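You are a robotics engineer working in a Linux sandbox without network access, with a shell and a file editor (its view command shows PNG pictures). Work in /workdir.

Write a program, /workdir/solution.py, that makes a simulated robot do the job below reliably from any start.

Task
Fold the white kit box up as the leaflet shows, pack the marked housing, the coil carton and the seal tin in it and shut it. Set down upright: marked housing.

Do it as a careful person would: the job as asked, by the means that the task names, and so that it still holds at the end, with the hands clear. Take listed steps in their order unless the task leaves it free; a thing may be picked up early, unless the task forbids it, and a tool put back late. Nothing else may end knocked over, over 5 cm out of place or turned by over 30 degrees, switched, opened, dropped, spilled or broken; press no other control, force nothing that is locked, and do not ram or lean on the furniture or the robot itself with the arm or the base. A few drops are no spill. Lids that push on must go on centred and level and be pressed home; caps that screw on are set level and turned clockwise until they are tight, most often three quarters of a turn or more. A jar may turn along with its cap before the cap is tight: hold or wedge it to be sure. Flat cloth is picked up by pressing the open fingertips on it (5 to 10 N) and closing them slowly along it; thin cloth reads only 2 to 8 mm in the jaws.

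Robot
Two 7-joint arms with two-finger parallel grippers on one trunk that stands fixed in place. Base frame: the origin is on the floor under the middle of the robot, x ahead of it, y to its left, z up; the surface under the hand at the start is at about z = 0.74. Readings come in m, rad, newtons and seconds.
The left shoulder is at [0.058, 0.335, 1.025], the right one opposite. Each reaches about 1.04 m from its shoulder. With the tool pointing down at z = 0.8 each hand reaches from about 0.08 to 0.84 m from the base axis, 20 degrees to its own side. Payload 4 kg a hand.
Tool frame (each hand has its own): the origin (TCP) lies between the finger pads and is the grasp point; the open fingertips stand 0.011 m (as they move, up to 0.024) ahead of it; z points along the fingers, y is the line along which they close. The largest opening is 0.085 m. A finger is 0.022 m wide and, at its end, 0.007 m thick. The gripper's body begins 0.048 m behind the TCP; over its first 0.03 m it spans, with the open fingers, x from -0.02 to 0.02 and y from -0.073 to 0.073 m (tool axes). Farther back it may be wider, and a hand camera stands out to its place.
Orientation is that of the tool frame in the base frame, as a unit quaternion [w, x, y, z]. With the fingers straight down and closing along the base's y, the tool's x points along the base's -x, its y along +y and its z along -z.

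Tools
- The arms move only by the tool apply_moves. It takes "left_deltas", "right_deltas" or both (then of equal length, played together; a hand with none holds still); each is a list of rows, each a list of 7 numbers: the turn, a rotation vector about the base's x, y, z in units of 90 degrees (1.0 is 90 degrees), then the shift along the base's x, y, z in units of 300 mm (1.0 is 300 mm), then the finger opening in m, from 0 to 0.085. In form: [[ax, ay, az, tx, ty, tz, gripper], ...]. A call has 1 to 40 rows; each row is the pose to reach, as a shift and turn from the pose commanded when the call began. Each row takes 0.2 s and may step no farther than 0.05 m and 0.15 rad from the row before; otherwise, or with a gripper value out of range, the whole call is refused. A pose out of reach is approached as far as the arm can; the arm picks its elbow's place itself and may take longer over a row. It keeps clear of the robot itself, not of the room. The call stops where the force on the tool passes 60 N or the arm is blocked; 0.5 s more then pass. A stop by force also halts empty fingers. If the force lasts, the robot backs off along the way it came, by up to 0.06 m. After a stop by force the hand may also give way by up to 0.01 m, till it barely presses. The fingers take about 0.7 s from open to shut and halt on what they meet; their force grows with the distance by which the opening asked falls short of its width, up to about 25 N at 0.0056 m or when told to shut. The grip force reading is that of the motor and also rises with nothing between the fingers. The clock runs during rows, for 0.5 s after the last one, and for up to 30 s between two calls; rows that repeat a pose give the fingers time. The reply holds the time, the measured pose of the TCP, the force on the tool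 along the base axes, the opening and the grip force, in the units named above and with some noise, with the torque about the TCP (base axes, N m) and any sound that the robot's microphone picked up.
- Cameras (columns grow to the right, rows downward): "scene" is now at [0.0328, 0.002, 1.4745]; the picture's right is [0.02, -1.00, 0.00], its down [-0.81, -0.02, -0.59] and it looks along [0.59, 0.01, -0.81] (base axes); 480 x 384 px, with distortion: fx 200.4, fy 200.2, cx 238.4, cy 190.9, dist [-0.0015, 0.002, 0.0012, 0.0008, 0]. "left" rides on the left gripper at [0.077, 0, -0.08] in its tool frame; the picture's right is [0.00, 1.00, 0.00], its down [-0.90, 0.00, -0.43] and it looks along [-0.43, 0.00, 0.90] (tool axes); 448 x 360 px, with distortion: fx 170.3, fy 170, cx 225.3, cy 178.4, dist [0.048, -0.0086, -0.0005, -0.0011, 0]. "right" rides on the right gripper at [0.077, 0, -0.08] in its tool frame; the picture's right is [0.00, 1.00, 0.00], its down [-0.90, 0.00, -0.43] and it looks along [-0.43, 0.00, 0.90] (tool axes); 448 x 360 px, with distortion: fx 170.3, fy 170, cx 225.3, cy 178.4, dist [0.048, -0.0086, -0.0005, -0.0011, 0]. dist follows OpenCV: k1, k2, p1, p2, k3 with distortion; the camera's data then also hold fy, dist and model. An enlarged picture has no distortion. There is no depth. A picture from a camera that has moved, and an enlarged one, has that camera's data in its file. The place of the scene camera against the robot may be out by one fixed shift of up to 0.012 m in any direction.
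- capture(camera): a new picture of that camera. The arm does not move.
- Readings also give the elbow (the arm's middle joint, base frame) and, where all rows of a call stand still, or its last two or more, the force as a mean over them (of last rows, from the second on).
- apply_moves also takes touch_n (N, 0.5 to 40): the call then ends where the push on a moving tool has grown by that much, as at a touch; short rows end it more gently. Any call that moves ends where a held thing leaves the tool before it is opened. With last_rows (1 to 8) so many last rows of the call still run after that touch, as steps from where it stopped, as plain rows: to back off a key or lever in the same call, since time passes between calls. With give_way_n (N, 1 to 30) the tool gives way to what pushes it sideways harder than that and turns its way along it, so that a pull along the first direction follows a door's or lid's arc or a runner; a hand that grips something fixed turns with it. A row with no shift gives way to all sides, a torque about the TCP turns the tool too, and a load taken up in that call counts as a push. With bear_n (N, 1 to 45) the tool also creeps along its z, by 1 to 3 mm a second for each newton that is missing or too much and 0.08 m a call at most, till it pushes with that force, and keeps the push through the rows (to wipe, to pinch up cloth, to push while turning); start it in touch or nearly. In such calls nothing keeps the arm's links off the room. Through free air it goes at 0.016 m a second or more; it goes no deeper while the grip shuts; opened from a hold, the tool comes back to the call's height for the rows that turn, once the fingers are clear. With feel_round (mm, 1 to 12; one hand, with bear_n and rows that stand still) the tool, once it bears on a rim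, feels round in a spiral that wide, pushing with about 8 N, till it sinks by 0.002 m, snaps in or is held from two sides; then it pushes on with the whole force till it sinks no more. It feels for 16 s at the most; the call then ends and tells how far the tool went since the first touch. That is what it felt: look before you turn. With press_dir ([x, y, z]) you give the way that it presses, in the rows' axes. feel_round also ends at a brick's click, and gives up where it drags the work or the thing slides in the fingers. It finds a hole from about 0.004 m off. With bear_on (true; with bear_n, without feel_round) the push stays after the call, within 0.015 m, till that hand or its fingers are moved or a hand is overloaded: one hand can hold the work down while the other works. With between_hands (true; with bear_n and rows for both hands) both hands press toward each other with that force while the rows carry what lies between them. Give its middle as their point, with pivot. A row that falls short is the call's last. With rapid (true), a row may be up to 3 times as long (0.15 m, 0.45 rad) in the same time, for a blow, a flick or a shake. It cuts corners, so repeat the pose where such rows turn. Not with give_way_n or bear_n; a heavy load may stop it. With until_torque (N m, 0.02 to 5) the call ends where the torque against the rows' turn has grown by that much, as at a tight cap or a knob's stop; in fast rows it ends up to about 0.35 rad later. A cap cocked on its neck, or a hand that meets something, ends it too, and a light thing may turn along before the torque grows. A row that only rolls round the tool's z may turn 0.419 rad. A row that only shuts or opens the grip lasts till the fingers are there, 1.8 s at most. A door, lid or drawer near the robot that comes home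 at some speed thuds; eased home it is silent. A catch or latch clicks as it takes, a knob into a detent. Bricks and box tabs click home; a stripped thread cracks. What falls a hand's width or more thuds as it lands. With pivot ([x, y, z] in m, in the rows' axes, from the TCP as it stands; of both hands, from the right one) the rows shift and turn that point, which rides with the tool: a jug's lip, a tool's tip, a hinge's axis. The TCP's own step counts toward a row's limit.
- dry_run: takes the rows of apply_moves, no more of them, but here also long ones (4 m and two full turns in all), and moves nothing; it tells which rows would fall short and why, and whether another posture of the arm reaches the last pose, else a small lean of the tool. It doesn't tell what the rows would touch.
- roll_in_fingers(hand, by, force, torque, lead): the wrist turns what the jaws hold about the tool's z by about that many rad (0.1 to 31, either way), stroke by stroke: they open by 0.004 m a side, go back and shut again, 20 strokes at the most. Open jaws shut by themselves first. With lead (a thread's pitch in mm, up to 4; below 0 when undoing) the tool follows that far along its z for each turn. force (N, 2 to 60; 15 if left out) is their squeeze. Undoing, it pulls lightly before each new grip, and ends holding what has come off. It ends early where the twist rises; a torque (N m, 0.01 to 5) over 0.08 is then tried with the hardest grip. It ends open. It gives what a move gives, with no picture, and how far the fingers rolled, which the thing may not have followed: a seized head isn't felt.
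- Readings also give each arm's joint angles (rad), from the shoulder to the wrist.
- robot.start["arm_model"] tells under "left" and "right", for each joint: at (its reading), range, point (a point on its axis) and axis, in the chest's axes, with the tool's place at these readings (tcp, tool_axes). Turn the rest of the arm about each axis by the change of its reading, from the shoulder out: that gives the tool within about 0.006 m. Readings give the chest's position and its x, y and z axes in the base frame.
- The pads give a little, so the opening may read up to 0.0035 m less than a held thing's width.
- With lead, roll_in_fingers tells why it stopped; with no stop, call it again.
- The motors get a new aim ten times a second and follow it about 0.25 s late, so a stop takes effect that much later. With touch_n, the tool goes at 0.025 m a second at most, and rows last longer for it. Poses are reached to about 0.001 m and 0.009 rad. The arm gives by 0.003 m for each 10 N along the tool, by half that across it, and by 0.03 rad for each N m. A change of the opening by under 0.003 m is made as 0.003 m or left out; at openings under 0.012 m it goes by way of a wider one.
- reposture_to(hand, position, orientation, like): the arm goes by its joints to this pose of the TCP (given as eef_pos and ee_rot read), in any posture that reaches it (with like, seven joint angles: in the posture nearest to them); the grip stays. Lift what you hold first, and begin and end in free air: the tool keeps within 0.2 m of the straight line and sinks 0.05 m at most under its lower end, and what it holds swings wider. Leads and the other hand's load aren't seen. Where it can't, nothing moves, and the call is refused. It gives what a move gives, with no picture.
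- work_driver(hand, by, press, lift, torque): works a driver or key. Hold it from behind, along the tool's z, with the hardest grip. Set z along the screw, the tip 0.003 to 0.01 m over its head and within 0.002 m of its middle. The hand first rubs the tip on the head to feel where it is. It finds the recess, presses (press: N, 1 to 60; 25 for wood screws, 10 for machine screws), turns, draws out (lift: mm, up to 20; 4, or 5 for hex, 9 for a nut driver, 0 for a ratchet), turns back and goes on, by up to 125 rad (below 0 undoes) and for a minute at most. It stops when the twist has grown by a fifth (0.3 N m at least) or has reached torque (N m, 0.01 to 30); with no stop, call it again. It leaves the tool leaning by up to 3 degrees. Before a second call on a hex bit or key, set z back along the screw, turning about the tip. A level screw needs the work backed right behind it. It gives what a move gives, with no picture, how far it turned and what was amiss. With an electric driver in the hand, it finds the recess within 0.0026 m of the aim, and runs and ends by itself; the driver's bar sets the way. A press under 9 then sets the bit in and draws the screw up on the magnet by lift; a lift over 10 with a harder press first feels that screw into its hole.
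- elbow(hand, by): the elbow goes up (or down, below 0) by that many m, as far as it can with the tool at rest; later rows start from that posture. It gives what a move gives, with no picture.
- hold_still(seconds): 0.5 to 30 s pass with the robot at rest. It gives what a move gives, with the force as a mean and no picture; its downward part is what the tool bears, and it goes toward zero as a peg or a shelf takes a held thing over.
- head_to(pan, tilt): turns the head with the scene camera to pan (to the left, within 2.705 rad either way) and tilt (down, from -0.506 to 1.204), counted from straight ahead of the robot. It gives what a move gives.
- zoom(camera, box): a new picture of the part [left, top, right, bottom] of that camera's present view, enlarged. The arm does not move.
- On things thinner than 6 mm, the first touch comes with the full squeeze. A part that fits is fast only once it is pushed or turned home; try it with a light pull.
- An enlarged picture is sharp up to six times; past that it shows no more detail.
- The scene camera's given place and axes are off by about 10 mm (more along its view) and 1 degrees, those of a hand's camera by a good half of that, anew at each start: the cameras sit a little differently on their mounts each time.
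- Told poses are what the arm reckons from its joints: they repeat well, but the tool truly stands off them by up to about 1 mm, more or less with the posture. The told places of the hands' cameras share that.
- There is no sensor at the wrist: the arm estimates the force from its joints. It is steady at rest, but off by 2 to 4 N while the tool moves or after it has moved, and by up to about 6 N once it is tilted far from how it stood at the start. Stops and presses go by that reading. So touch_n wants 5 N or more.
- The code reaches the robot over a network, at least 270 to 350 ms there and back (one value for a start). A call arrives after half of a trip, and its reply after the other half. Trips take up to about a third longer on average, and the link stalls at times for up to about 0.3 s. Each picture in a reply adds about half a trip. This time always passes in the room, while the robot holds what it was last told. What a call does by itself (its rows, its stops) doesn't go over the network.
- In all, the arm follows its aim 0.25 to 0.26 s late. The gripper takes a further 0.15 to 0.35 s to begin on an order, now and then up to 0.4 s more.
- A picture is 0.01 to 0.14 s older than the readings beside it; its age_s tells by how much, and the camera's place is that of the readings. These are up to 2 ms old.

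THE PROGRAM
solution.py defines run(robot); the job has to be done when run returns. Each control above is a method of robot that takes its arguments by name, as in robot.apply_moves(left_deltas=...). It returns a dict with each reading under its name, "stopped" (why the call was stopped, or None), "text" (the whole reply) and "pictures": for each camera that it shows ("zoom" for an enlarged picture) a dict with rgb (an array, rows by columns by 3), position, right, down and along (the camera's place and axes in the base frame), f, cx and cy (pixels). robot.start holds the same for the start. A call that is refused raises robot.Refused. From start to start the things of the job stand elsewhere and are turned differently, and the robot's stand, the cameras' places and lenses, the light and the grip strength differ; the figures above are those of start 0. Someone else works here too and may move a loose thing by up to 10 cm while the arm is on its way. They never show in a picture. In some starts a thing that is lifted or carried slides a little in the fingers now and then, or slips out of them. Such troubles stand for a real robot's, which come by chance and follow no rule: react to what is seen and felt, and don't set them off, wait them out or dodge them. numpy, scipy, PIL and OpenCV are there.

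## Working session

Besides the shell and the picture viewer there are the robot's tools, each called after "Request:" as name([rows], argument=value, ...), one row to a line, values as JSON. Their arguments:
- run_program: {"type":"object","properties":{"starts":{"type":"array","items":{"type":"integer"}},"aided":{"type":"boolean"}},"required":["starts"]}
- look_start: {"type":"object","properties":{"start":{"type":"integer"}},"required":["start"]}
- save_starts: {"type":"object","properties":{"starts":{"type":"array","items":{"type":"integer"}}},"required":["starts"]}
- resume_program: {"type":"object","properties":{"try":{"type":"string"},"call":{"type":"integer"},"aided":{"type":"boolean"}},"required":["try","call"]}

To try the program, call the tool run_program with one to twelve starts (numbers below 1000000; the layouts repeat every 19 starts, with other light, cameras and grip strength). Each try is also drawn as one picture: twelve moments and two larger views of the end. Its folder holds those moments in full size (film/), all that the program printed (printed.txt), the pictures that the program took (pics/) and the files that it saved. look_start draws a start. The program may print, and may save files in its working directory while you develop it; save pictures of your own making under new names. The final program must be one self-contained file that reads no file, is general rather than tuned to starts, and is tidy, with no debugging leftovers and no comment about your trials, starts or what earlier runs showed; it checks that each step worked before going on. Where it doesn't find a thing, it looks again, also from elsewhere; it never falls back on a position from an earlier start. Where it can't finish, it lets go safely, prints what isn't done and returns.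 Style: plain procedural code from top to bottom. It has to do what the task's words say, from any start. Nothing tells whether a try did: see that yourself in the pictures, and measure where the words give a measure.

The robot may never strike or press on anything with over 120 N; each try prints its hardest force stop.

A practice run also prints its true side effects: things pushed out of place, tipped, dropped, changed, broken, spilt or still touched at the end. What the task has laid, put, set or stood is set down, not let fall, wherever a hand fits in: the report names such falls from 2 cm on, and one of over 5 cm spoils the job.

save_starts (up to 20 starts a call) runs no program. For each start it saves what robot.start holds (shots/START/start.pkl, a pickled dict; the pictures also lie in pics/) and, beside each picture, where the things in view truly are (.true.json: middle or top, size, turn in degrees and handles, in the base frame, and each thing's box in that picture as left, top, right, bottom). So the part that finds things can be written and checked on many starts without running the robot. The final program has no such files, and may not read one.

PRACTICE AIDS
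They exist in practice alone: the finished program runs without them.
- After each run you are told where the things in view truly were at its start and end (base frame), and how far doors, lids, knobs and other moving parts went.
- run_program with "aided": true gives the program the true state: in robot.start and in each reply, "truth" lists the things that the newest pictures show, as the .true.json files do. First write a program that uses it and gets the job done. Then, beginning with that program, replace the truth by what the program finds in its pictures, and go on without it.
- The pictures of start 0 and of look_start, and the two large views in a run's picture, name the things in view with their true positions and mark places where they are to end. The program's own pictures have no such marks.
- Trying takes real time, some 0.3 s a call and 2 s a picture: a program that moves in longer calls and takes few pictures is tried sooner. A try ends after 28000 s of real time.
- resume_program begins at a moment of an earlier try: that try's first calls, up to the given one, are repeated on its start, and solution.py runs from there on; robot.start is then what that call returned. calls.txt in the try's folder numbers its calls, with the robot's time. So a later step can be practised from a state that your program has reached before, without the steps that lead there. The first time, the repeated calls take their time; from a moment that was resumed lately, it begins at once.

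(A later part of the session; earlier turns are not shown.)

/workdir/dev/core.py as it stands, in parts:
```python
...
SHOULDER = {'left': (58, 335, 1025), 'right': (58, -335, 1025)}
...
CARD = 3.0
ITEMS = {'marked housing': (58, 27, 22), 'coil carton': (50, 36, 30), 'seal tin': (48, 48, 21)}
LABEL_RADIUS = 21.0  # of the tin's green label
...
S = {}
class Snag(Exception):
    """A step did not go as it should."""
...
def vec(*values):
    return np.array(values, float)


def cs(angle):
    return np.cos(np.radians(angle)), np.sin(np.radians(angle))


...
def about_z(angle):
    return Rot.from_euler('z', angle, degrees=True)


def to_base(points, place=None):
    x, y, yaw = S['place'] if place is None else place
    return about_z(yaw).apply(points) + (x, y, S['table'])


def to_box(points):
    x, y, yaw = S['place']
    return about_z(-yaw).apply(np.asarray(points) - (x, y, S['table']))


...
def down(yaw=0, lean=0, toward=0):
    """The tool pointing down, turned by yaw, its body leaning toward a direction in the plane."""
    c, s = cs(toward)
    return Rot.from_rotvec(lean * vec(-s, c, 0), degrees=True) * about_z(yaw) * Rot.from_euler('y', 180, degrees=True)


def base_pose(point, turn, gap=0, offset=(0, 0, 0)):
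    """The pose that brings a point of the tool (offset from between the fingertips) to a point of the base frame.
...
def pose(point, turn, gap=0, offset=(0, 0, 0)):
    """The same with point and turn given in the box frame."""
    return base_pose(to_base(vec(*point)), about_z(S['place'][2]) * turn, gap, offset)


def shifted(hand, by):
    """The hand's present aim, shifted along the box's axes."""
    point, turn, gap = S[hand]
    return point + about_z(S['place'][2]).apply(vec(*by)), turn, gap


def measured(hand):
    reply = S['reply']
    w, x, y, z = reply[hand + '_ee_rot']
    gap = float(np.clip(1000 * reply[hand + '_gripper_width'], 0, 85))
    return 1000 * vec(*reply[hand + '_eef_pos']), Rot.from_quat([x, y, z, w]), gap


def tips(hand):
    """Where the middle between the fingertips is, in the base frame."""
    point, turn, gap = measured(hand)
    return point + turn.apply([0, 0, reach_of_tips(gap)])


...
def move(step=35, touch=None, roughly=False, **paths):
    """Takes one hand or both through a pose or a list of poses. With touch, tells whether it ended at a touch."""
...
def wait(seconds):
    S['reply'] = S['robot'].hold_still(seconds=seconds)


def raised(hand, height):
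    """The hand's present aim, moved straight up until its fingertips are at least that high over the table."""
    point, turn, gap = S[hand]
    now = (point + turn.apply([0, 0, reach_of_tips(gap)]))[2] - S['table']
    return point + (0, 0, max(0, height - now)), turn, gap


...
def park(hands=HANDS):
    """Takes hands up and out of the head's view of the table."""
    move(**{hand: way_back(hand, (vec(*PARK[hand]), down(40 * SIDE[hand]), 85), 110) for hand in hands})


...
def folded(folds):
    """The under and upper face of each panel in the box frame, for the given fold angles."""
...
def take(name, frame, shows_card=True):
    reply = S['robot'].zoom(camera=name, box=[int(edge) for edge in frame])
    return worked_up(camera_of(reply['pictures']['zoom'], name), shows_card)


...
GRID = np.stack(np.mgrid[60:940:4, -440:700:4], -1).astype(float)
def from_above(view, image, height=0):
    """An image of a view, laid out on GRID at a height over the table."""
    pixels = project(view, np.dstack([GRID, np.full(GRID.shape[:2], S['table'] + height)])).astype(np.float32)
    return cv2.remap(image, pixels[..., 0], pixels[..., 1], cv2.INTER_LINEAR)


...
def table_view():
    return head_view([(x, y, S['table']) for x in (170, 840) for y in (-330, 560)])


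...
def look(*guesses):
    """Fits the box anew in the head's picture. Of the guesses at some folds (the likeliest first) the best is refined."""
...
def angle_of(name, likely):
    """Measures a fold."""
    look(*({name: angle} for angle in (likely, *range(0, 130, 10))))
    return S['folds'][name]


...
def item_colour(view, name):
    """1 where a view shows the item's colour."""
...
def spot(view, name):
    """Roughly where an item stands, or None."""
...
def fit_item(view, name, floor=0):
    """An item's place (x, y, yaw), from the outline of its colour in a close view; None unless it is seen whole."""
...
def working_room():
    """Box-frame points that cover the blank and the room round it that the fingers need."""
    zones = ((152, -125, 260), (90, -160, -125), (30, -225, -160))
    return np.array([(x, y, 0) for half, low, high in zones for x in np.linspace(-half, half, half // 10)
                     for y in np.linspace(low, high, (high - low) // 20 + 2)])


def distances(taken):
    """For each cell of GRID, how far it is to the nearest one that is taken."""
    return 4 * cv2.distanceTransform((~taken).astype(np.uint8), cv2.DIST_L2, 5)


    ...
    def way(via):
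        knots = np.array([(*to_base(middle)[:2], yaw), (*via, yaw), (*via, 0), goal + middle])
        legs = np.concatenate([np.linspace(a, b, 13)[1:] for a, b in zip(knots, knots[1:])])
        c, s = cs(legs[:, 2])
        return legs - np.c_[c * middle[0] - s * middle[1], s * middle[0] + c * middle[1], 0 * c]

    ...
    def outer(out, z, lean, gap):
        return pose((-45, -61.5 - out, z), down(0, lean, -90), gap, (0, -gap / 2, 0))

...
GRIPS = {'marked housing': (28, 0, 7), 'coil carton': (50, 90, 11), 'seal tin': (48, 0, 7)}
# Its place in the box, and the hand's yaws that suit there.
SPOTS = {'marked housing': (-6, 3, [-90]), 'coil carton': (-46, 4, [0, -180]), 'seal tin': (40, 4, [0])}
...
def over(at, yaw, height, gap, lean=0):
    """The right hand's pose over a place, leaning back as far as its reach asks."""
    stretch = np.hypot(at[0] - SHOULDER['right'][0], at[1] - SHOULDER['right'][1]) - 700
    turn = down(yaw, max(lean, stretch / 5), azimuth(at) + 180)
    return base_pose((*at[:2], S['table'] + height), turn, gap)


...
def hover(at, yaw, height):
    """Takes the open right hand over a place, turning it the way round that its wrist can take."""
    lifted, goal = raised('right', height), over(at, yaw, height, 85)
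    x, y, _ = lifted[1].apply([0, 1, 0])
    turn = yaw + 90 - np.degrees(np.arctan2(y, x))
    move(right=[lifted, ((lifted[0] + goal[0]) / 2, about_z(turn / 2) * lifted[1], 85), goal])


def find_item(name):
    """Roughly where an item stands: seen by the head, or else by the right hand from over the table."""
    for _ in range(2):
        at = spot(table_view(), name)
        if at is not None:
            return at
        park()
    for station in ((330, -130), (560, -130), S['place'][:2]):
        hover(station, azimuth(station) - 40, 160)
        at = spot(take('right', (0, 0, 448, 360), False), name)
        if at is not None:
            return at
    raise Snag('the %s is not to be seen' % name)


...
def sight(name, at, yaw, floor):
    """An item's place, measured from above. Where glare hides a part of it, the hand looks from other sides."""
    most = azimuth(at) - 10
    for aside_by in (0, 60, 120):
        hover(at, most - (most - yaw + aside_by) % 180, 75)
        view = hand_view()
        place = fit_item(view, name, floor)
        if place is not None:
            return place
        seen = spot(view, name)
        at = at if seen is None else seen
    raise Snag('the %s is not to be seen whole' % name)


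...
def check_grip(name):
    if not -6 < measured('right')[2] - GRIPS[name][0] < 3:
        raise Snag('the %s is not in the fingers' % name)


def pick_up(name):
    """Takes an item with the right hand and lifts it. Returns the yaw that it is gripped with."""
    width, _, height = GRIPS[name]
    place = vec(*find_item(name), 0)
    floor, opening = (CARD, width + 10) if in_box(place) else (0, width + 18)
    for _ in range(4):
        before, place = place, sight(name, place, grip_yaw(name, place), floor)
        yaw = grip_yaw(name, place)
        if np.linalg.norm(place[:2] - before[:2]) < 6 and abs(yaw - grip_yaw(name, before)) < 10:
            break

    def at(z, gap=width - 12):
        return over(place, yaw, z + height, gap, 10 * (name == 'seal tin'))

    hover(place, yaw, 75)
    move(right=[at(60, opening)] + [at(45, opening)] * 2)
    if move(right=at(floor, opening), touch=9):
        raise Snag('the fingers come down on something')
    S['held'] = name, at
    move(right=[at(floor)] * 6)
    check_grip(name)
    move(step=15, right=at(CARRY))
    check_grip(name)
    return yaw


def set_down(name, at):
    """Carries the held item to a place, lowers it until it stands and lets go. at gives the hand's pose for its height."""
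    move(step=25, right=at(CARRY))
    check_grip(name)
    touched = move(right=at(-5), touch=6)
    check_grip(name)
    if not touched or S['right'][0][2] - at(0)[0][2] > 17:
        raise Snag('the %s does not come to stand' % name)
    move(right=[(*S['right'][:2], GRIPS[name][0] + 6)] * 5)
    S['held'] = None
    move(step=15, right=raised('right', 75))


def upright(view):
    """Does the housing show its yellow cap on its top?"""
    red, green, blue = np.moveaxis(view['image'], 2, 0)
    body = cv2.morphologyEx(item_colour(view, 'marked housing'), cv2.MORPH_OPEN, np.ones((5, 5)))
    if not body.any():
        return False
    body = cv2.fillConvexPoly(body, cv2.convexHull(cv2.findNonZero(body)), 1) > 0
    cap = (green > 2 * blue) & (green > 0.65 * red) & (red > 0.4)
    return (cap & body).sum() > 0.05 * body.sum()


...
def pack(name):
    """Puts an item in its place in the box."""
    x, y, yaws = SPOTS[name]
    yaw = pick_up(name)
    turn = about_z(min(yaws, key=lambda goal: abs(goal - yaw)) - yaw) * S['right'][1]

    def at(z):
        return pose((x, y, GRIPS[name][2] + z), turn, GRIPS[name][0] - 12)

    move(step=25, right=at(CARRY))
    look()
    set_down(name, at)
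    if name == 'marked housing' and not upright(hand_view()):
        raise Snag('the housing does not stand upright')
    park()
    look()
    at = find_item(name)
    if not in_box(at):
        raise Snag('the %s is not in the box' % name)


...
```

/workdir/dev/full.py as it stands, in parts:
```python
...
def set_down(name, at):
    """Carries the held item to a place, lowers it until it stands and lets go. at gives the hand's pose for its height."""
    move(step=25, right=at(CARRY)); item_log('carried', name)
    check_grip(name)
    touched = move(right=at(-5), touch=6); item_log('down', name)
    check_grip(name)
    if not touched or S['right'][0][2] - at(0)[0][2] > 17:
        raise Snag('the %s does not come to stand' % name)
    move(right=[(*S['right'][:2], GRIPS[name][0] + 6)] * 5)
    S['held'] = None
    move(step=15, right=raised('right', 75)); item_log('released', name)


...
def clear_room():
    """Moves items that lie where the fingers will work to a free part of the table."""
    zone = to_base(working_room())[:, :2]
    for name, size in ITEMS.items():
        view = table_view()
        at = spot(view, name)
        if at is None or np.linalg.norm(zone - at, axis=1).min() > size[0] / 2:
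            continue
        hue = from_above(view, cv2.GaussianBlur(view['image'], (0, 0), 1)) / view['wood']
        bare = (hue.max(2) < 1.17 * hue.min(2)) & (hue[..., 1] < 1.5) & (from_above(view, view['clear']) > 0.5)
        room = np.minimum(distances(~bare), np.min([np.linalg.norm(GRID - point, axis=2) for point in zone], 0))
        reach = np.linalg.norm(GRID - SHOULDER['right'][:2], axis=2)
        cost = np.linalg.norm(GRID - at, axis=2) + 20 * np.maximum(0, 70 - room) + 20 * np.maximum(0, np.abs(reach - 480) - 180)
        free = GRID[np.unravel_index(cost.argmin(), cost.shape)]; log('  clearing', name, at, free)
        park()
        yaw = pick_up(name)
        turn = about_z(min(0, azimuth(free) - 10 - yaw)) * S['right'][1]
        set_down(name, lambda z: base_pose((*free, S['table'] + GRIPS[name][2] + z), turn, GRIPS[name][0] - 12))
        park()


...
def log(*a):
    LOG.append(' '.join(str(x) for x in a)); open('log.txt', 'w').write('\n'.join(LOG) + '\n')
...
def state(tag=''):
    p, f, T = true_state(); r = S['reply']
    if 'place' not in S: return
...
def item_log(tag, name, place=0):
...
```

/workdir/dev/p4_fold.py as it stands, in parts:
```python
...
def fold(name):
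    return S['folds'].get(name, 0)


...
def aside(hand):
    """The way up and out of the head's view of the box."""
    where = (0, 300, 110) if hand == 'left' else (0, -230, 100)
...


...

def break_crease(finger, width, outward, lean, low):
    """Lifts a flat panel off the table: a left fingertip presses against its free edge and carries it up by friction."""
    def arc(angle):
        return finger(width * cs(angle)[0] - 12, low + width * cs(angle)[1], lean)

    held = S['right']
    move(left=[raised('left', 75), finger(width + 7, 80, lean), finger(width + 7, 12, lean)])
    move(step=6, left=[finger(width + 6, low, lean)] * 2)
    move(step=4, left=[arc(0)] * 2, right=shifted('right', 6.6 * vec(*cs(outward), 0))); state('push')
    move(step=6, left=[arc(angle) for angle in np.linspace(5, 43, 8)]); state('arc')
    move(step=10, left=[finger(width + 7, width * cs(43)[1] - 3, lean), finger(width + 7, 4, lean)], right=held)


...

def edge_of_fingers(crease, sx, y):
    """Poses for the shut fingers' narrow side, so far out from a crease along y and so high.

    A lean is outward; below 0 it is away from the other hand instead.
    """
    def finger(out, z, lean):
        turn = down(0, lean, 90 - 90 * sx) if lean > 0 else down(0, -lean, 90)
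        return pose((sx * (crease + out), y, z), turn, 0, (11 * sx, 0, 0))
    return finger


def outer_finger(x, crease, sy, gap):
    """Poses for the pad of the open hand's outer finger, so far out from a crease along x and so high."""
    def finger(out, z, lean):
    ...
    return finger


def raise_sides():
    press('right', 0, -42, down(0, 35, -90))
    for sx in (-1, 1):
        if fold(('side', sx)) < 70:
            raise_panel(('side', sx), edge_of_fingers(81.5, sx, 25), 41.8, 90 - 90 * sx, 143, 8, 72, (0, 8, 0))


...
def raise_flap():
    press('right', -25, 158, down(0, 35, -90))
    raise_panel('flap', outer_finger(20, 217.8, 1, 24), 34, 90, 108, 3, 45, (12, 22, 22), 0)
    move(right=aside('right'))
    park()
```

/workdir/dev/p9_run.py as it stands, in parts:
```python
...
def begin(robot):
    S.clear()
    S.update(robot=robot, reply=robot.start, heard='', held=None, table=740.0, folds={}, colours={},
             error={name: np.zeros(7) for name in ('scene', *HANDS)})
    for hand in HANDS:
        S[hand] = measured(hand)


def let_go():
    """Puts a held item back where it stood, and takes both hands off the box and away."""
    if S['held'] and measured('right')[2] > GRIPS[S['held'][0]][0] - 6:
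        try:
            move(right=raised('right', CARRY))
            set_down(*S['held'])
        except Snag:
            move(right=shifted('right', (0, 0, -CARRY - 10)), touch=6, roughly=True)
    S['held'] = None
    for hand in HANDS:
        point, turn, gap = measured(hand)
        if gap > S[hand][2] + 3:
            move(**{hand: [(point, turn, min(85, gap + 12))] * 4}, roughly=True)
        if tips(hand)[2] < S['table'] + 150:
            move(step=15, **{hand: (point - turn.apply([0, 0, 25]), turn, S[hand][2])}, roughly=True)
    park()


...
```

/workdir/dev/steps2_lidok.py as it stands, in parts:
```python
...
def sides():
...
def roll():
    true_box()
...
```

```bash
cd /workdir; cp dev/p5_pack.py dev/old_p5.txt; cat > dev/p5_pack.py <<'E'


# ---------------------------------------------------------------- packing

# The ways to grip each item, the best first: its width between the fingers, and the hand's yaw against its length.
GRIPS = {'marked housing': [(28, 0), (60, 90)], 'coil carton': [(50, 90), (36, 0)],
         'seal tin': [(48, 0), (48, -45), (48, -90), (48, -135)]}
GRIP_HEIGHT = {'marked housing': 7, 'coil carton': 11, 'seal tin': 7}  # of the fingertips
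# Each item's place in the box, and the hand's yaws that suit there.
SPOTS = {'marked housing': (-6, 3, [-90]), 'coil carton': (-46, 4, [0, -180]), 'seal tin': (40, 4, [0])}
CARRY = 52  # a carried item's height over the table: just clear of the walls


def azimuth(at):
    return np.degrees(np.arctan2(at[1] - SHOULDER['right'][1], at[0] - SHOULDER['right'][0]))


def easy_yaw(at, yaw):
    """Of a yaw and its opposite, the one that the right wrist can take over a place."""
    most = azimuth(at) - 10
    return most - (most - yaw) % 180


def over(at, yaw, height, gap, lean=0):
    """The right hand's pose over a place, leaning back as far as its reach asks."""
    stretch = np.hypot(at[0] - SHOULDER['right'][0], at[1] - SHOULDER['right'][1]) - 700
    turn = down(yaw, max(lean, stretch / 5), azimuth(at) + 180)
    return base_pose((*at[:2], S['table'] + height), turn, gap)


def hover(at, yaw, height):
    """Takes the open right hand over a place, turning it the way round that its wrist can take."""
    lifted, goal = raised('right', height), over(at, yaw, height, 85)
    x, y, _ = lifted[1].apply([0, 1, 0])
    turn = yaw + 90 - np.degrees(np.arctan2(y, x))
    move(right=[lifted, ((lifted[0] + goal[0]) / 2, about_z(turn / 2) * lifted[1], 85), goal])


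def find_item(name):
    """Roughly where an item stands: seen by the head, or else by the right hand from over the table."""
    for _ in range(2):
        at = spot(table_view(), name)
        if at is not None:
            return at
        park()
    for station in ((330, -130), (560, -130), S['place'][:2]):
        hover(station, azimuth(station) - 40, 160)
        at = spot(take('right', (0, 0, 448, 360), False), name)
        if at is not None:
            return at
    raise Snag('the %s is not to be seen' % name)


def hand_view():
    return take('right', (56, 45, 392, 315), False)


def sight(name, at, yaw, floor):
    """An item's place, measured from above. Where glare hides a part of it, the hand looks from other sides."""
    for aside_by in (0, 60, 120):
        hover(at, easy_yaw(at, yaw - aside_by), 75)
        view = hand_view()
        place = fit_item(view, name, floor); item_log('sight', name, place)
        if place is not None:
            return vec(*place[:2], azimuth(place) - 12) if name == 'seal tin' else place
        seen = spot(view, name)
        at = at if seen is None else seen
    raise Snag('the %s is not to be seen whole' % name)


def in_box(at):
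    x, y, _ = to_box((*at[:2], 0))
    return abs(x) < 70 and -44 < y < 48


def obstacles(view, name):
    """Circles (x, y, radius) that cover the other items, the box's raised panels and what the fingers have come down on."""
    others = {other: spot(view, other) for other in ITEMS if other != name}
    rims = np.concatenate([np.linspace(under, np.roll(under, -1, 0), 12).reshape(-1, 3) for under, _ in folded(S['folds']).values()])
    return ([(*at, ITEMS[other][0] / 2) for other, at in others.items() if at is not None]
            + [(x, y, 6) for x, y, _ in to_base(rims)[rims[:, 2] > 8]] + S['felt'])


def finger_places(place, grip):
    return place[:2] + np.outer((-1, 1), cs(place[2] + grip[1] + 90)) * (grip[0] / 2 + 12)


def best_grip(name, place, circles):
    """The first way to grip an item that leaves room for both fingers, or else the one that leaves the most."""
    def room(grip):
        return min([13] + [np.linalg.norm(finger_places(place, grip) - (x, y), axis=1).min() - radius for x, y, radius in circles])

    return max(GRIPS[name], key=room)


def check_grip():
    if not -6 < measured('right')[2] - S['held']['width'] < 3:
        raise Snag('the %s is not in the fingers' % S['held']['name'])


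def pick_up(name, view):
    """Takes an item with the right hand and lifts it."""
    circles = obstacles(view, name)
    at = spot(view, name)
    place = vec(*(find_item(name) if at is None else at), 0)
    floor, play = (CARD, 10) if in_box(place) else (0, 18)
    yaw = azimuth(place) - 12
    for _ in range(4):
        before, seen_from, place = place, yaw, sight(name, place, yaw, floor)
        grip = best_grip(name, place, circles)
        width, yaw = grip[0], easy_yaw(place, place[2] + grip[1])
        if np.linalg.norm(place[:2] - before[:2]) < 6 and abs(yaw - seen_from) < 10:
            break

    def at(z, gap=width - 12):
        return over(place, yaw, z + GRIP_HEIGHT[name], gap, 10 * (name == 'seal tin'))

    hover(place, yaw, 75)
    move(right=[at(60, width + play)] + [at(45, width + play)] * 2)
    if move(right=at(floor, width + play), touch=9):
        S['felt'] += [(x, y, 0) for x, y in finger_places(place, grip)]
        raise Snag('the fingers come down on something')
    S['held'] = {'name': name, 'width': width, 'yaw': yaw, 'from': at}
    move(right=[at(floor)] * 6); item_log('grip', name)
    check_grip()
    move(step=15, right=at(CARRY)); item_log('lift', name)
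    check_grip()


def set_down(at):
    """Carries the held item to a place, lowers it until it stands and lets go. at gives the hand's pose for its height."""
    name = S['held']['name']
    move(step=25, right=at(CARRY)); item_log('carried', name)
    check_grip()
    touched = move(right=at(-5), touch=6); item_log('down', name)
    check_grip()
    if not touched or S['right'][0][2] - at(0)[0][2] > 17:
        raise Snag('the %s does not come to stand' % name)
    move(right=[(*S['right'][:2], S['held']['width'] + 6)] * 5)
    S['held'] = None
    move(step=15, right=raised('right', 75)); item_log('released', name)


def put_aside(view):
    """Sets the held item down on a part of the table that is free in a view and out of the work's way."""
    held, at = S['held'], tips('right')[:2]
    hue = from_above(view, cv2.GaussianBlur(view['image'], (0, 0), 1)) / view['wood']
    bare = (hue.max(2) < 1.17 * hue.min(2)) & (hue[..., 1] < 1.5) & (from_above(view, view['clear']) > 0.5)
    to_work = np.min([np.linalg.norm(GRID - point[:2], axis=2) for point in to_base(working_room())], 0)
    room = np.minimum(distances(~bare), to_work)
    reach = np.linalg.norm(GRID - SHOULDER['right'][:2], axis=2)
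    cost = np.linalg.norm(GRID - at, axis=2) + 20 * np.maximum(0, 70 - room) + 20 * np.maximum(0, np.abs(reach - 480) - 180)
    free = GRID[np.unravel_index(cost.argmin(), cost.shape)]; log('  clearing', held['name'], at, free)
    turn = about_z(min(0, azimuth(free) - 10 - held['yaw'])) * S['right'][1]
    set_down(lambda z: base_pose((*free, S['table'] + GRIP_HEIGHT[held['name']] + z), turn, held['width'] - 12))
    park()


def clear_room():
    """Moves items that lie where the fingers will work."""
    for name, size in ITEMS.items():
        view = table_view()
        at = spot(view, name)
        if at is not None and np.linalg.norm(to_base(working_room())[:, :2] - at, axis=1).min() < size[0] / 2:
            park()
            view = table_view()
            pick_up(name, view)
            put_aside(view)


def upright(view):
    """Does the housing show its yellow cap on its top?"""
    red, green, blue = np.moveaxis(view['image'], 2, 0)
    body = cv2.morphologyEx(item_colour(view, 'marked housing'), cv2.MORPH_OPEN, np.ones((5, 5)))
    if not body.any():
        return False
    body = cv2.fillConvexPoly(body, cv2.convexHull(cv2.findNonZero(body)), 1) > 0
    cap = (green > 2 * blue) & (green > 0.65 * red) & (red > 0.4); log('  cap', (cap & body).sum() / body.sum())
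    return (cap & body).sum() > 0.05 * body.sum()


def pack(name):
    """Puts an item in its place in the box. One that can only be taken the wrong way round is first moved into the open."""
    x, y, yaws = SPOTS[name]
    for _ in range(3):
        view = table_view()
        pick_up(name, view)
        if S['held']['width'] == GRIPS[name][0][0]:
            break
        put_aside(view)
    else:
        raise Snag('there is no room to grip the %s' % name)
    yaw = S['held']['yaw']
    turn = about_z(min(yaws, key=lambda goal: abs(goal - yaw)) - yaw) * S['right'][1]

    def at(z):
        return pose((x, y, GRIP_HEIGHT[name] + z), turn, GRIPS[name][0][0] - 12)

    move(step=25, right=at(CARRY))
    check_grip()
    look()
    set_down(at)
    if name == 'marked housing' and not upright(hand_view()):
        raise Snag('the housing does not stand upright')
    park()
    look()
    at = find_item(name); log('  packed', to_box((*at, 0))[:2])
    if not in_box(at):
        raise Snag('the %s is not in the box' % name)
E
python3 - <<'E'
p='/workdir/dev/p9_run.py'; s=open(p).read()
s=s.replace("heard='', held=None,","heard='', held=None, felt=[],")
s=s.replace("measured('right')[2] > GRIPS[S['held'][0]][0] - 6:","measured('right')[2] > S['held']['width'] - 6:")
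s=s.replace("set_down(*S['held'])","set_down(S['held']['from'])")
open(p,'w').write(s)
E
python3 dev/mk.py "
press('right', 0, -42, down(0, 35, -90))
finger, width, outward, lean, low = edge_of_fingers(81.5, -1, 25), 41.8, 180, 0, -2
def st(tag):
    p, f, T = true_state(); q = about_z(-S['place'][2]) * measured('left')[1]
    state(tag + ' tilt %s tip %s' % (q.apply([0, 0, 57.3])[:2], to_box(tips('left'))))
def arc(angle): return finger(width * cs(angle)[0] - 12, low + width * cs(angle)[1], lean)
move(left=[raised('left', 75), finger(width + 7, 80, lean), finger(width + 7, 12, lean)]); st('above')
move(step=6, left=[finger(width + 6, low, lean)] * 2); st('down')
move(step=4, left=[arc(0)] * 2, right=shifted('right', 6.6 * vec(*cs(outward), 0))); st('push')
for a in (3, 6, 9, 12, 15, 18, 22, 27, 35, 43):
    move(step=6, left=arc(a)); st('a%d' % a)
" 47:59 'raise the sides'
```

```text
/workdir/runs/047_start59 77.4 call ['33']
```

Request:
resume_program(try="047_start59", call=33, aided=true)

```text
start 59: the program ran to its end; ended at 105 s after 17 calls; force stops 0; side effects: kit box is still touched; picture: runs/050_start59/film.png
truly, at the start (base frame, m): white kit box middle [0.402, 0.226, 0.741], turned -9.0 degrees; marked housing middle [0.545, -0.005, 0.756], turned -150.0 degrees; white kit box inside top [0.403, 0.227, 0.743], turned -9.0 degrees; coil carton middle [0.263, 0.018, 0.755], turned 80.0 degrees; seal tin middle [0.271, -0.143, 0.75], turned 60.0 degrees; white kit box right lid wing middle [0.519, 0.374, 0.741], turned to 0.0 degrees (shut 90.0, open 0.0); white kit box lid middle [0.427, 0.385, 0.741], turned to -0.0 degrees (shut 90.0, open 0.0); white kit box right back ear middle [0.517, 0.292, 0.741], turned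 to 0.0 degrees (shut 90.0, open 0.0); white kit box lid flap middle [0.438, 0.458, 0.741], turned to 0.0 degrees (shut 90.0, open 0.0); leaflet middle [0.695, 0.298, 0.873], turned -85.0 degrees; white kit box back wall middle [0.415, 0.308, 0.741], turned to -0.0 degrees (shut 90.0, open 0.0); white kit box left lid wing middle [0.336, 0.402, 0.741], turned to 0.0 degrees (shut 90.0, open 0.0); white kit box right side middle [0.504, 0.21, 0.741], turned to 0.0 degrees (shut 90.0, open 0.0); white kit box left back ear middle [0.313, 0.323, 0.741], turned to 0.0 degrees (shut 90.0, open 0.0); white kit box left side middle [0.301, 0.241, 0.741], turned to 0.0 degrees (shut 90.0, open 0.0); white kit box right front ear middle [0.491, 0.126, 0.741], turned to -0.0 degrees (shut 90.0, open 0.0)
truly, at the end (base frame, m): white kit box middle [0.407, 0.199, 0.741], turned -3.0 degrees; marked housing middle [0.545, -0.005, 0.756], turned -150.0 degrees; white kit box inside top [0.407, 0.201, 0.743], turned -3.0 degrees; coil carton middle [0.263, 0.018, 0.755], turned 80.0 degrees; seal tin middle [0.271, -0.143, 0.75], turned 60.0 degrees; white kit box front wall middle [0.403, 0.116, 0.742], turned to 0.3 degrees (shut 90.0, open 0.0); white kit box left side middle [0.304, 0.204, 0.742], turned to 1.2 degrees (shut 90.0, open 0.0); white kit box wall top middle [0.401, 0.091, 0.742], turned to -0.0 degrees (shut 90.0, open 0.0); white kit box left back ear middle [0.309, 0.287, 0.742], turned to 0.4 degrees (shut 90.0, open 0.0); white kit box inner wall middle [0.4, 0.066, 0.742], turned to -0.0 degrees (shut 90.0, open 0.0); white kit box left front ear middle [0.3, 0.119, 0.742], turned to 0.1 degrees (shut 90.0, open 0.0); white kit box right front ear middle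 [0.505, 0.108, 0.742], turned to 0.2 degrees (shut 90.0, open 0.0); white kit box right side middle [0.51, 0.193, 0.742], turned to 0.0 degrees (shut 90.0, open 0.0); white kit box back wall middle [0.411, 0.282, 0.741], turned to -0.0 degrees (shut 90.0, open 0.0); white kit box left lid wing middle [0.323, 0.368, 0.742], turned to 0.0 degrees (shut 90.0, open 0.0); white kit box right back ear middle [0.514, 0.276, 0.742], turned to 0.0 degrees (shut 90.0, open 0.0)
truly, parts that move: white kit box right lid wing turns from 90 (shut) to 0 (open) degrees: 0 at the start, 0 to 0 on the way, 0 at the end; white kit box lid turns from 90 (shut) to 0 (open) degrees: -0 at the start, -0 to -0 on the way, 0 at the end; white kit box right back ear turns from 90 (shut) to 0 (open) degrees: 0 at the start, 0 to 0 on the way, 0 at the end; white kit box lid flap turns from 90 (shut) to 0 (open) degrees: 0 at the start, 0 to 0 on the way, -0 at the end; white kit box back wall turns from 90 (shut) to 0 (open) degrees: -0 at the start, -0 to -0 on the way, -0 at the end; white kit box left lid wing turns from 90 (shut) to 0 (open) degrees: 0 at the start, 0 to 0 on the way, 0 at the end; white kit box right side turns from 90 (shut) to 0 (open) degrees: 0 at the start, 0 to 0 on the way, 0 at the end; white kit box left back ear turns from 90 (shut) to 0 (open) degrees: 0 at the start, 0 to 0.4 on the way, 0.4 at the end
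```

```bash
cd /workdir; cat runs/050*/log.txt | cut -c1-250
```

```text
  look v1 moved 0.8 q0.98 s0.77 err 0.5,0.7,0.5
  press f0 2 k 1.7 t85  off 0.5,0.7,0.5 | L -10,253,251 F-1,1,1 g85 R -0,-42,5 F-6,-9,33 g0
  above tilt [-3.4 -0.2] tip [-142.3   25.5   12.9] t90  off 0.7,1.0,0.5 | L -142,26,13 F-1,1,-1 g0 R -0,-41,5 F-5,-8,33 g0
  down tilt [-3.6 -0.2] tip [-140.4   25.5    1.8] t92  off 0.7,1.2,0.4 | L -140,25,2 F1,1,9 g0 R 0,-41,5 F-5,-8,32 g0
  push tilt [-2.3  0.1] tip [-133.6   27.1    1.6] t94  off 1.7,1.6,-0.1 | L -134,27,2 F-17,-1,15 g0 R 1,-41,5 F3,-6,29 g0
  a3 tilt [-2.4  0.2] tip [-133.1   27.7    1.6] t95  off 2.3,1.8,-0.3 | L -133,28,2 F-16,0,9 g0 R 1,-41,5 F3,-5,29 g0
  a6 tilt [-2.5  0.4] tip [-131.9   28.5    1.6] t96  off 3.3,1.6,-0.4 | L -132,29,2 F-14,2,2 g0 R 2,-41,5 F4,-5,28 g0
  a9 tilt [-2.   0.5] tip [-131.    29.5    3. ] t97 Ls=2 off 3.7,2.0,-0.6 | L -131,29,3 F-12,3,-0 g0 R 2,-40,5 F5,-3,28 g0
  a12 tilt [-1.7  0.4] tip [-130.5   29.5    5.4] t98 Ls=5 off 4.1,2.0,-1.2 | L -131,30,5 F-13,3,-2 g0 R 2,-40,5 F5,-4,28 g0
  a15 tilt [-1.8  0.5] tip [-130.    30.     7.1] t99 Ls=8 off 4.3,2.1,-1.2 | L -130,30,7 F-13,3,-1 g0 R 2,-40,5 F5,-3,27 g0
  a18 tilt [-1.4  0.3] tip [-129.4   30.     8.8] t100 Ls=10 off 4.5,2.3,-1.2 | L -129,30,9 F-12,2,-2 g0 R 2,-40,5 F5,-3,27 g0
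  a22 tilt [-1.4  0.4] tip [-129.    29.8   11.3] t101 Ls=13 off 4.9,2.3,-1.3 | L -129,30,11 F-13,6,-2 g0 R 2,-40,5 F5,-3,27 g0
  a27 tilt [-1.4  0.3] tip [-127.6   29.4   15.4] t102 Ls=17 off 5.1,2.1,-1.4 | L -128,29,15 F-14,5,-0 g0 R 3,-40,5 F5,-3,27 g0
  a35 tilt [-0.1 -0.2] tip [-116.    25.5   21.6] t104 Ls=1 off 5.1,2.1,-1.4 | L -116,25,22 F-0,1,-1 g0 R 3,-40,5 F5,-3,27 g0
  a43 tilt [-0.1 -0.2] tip [-112.4   25.5   26.8] t105 Ls=1 off 5.1,2.1,-1.4 | L -112,25,27 F-1,2,-0 g0 R 3,-40,5 F5,-2,27 g0
end t105 cpu 1
```

```bash
cd /workdir; python3 - <<'E'
p='dev/p4_fold.py'; s=open(p).read()
a=s.index("def break_crease"); b=s.index("def edge_of_fingers")
s=s[:a]+'''def break_crease(name, finger, width, outward, lean, low):
    """Lifts a flat panel off the table: a left fingertip presses against its free edge and carries it up by friction."""
    def arc(angle):
        return finger(width * cs(angle)[0] - 12, low + width * cs(angle)[1], lean)

    held = S['right']
    for _ in range(4):
        if fold(name) > 6:
            return
        move(left=[raised('left', 75), finger(width + 7, 80, lean), finger(width + 7, 12, lean)])
        move(step=6, left=[finger(width + 6, low, lean)] * 2)
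        move(step=4, left=[arc(0)] * 2, right=shifted('right', 6.6 * vec(*cs(outward), 0))); state('push')
        move(step=6, left=[arc(angle) for angle in np.linspace(5, 43, 8)]); state('arc')
        move(step=10, left=[finger(width + 7, width * cs(43)[1] - 3, lean), finger(width + 7, 4, lean)], right=held)
        angle_of(name, 15)


def raise_panel(name, finger, width, most, dwell, enough, leans):
    """Folds a panel over by its outer face, holds it there so that the crease takes a set, and lets it come back.

    leans are the hand's at the start of the fold and at its end.
    """
    def arc(angle):
        c, s = cs(angle)
        return finger((width - 9.5) * c + 1.5 * s, 1.5 + (width - 9.5) * s - 1.5 * c, np.interp(angle, (45, 95), leans))

    beside = finger(width + 7, 4, leans[0])
    if np.linalg.norm(beside[0] - S['left'][0]) > 50:
        move(left=[raised('left', 75), finger(width + 7, 80, leans[0])])
    move(step=20, left=beside)
    move(step=12, left=[finger(width, 3, leans[0])] + [arc(angle) for angle in np.linspace(15, most, 12)]); state('over')
    wait(dwell)
    move(step=20, left=[arc(angle) for angle in np.linspace(most, 0.47 * most, 5)[1:]])
    move(left=aside('left'))
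    if angle_of(name, 0.58 * most) < enough:
        raise Snag('a panel of the box does not stay up')


'''+s[b:]
s=s.replace("""    for sx in (-1, 1):
        if fold(('side', sx)) < 70:
            raise_panel(('side', sx), edge_of_fingers(81.5, sx, 25), 41.8, 90 - 90 * sx, 143, 8, 72, (0, 8, 0))
""","""    for sx, y in ((-1, -10), (1, 25)):
        if fold(('side', sx)) < 72:
            break_crease(('side', sx), edge_of_fingers(81.5, sx, y), 41.8, 90 - 90 * sx, 0, -2)
            raise_panel(('side', sx), edge_of_fingers(81.5, sx, 25), 41.8, 143, 8, 72, (8, 0))
""")
s=s.replace("""    for sx in (-1, 1):
        if fold(('wing', sx)) < 91:
            raise_panel(('wing', sx), edge_of_fingers(77.3, sx, 182), 34, 90 - 90 * sx, 168, 6, 91, (0, 8, -10), -1 - sx)
""","""    for sx, y in ((-1, 158), (1, 182)):
        if fold(('wing', sx)) < 91:
            break_crease(('wing', sx), edge_of_fingers(77.3, sx, y), 34, 90 - 90 * sx, 0, -1 - sx)
            raise_panel(('wing', sx), edge_of_fingers(77.3, sx, 182), 34, 168, 6, 91, (8, -10))
""")
s=s.replace("""    raise_panel('flap', outer_finger(20, 217.8, 1, 24), 34, 90, 108, 3, 45, (12, 22, 22), 0)
""","""    finger = outer_finger(20, 217.8, 1, 24)
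    break_crease('flap', finger, 34, 90, 12, 0)
    raise_panel('flap', finger, 34, 108, 3, 45, (22, 22))
""")
open(p,'w').write(s)
E
cat > dev/sum.sh <<'E'
#!/bin/bash
cd /workdir; n=${1:-$(ls -d runs/* | sort | tail -1 | cut -c6-8)}; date
for d in runs/${n}_*; do echo "== ${d#*_}: $(tail -1 $d/log.txt) | $(tail -1 $d/printed.txt | cut -c1-40) | $(grep -E '^  open t' $d/log.txt | grep -oE ' (T|I)=[0-9]+' | tr -d '\n') | arcs $(grep -E '^  (push|arc) t' $d/log.txt | awk '{if($1=="push"){delete a; for(i=3;i<=NF;i++) if(split($i,k,"=")==2) a[k[1]]=k[2]} else {o="none"; for(i=3;i<=NF;i++) if(split($i,k,"=")==2 && k[1]~/^(Ls|Rs|Lw|Rw|Fl)$/ && k[2]-a[k[1]]>2) o=$i; printf "%s ", o}}') | $(grep -E '^  shut t' $d/log.txt | grep -oE ' (B|Lid|Fl)=[0-9]+' | tr -d '\n')"; grep -E "SNAG|ERR|out of reach|clearing" $d/log.txt | cut -c1-170 | uniq -c; done
E
python3 dev/mk.py JOB
```

```text
(no output)
```

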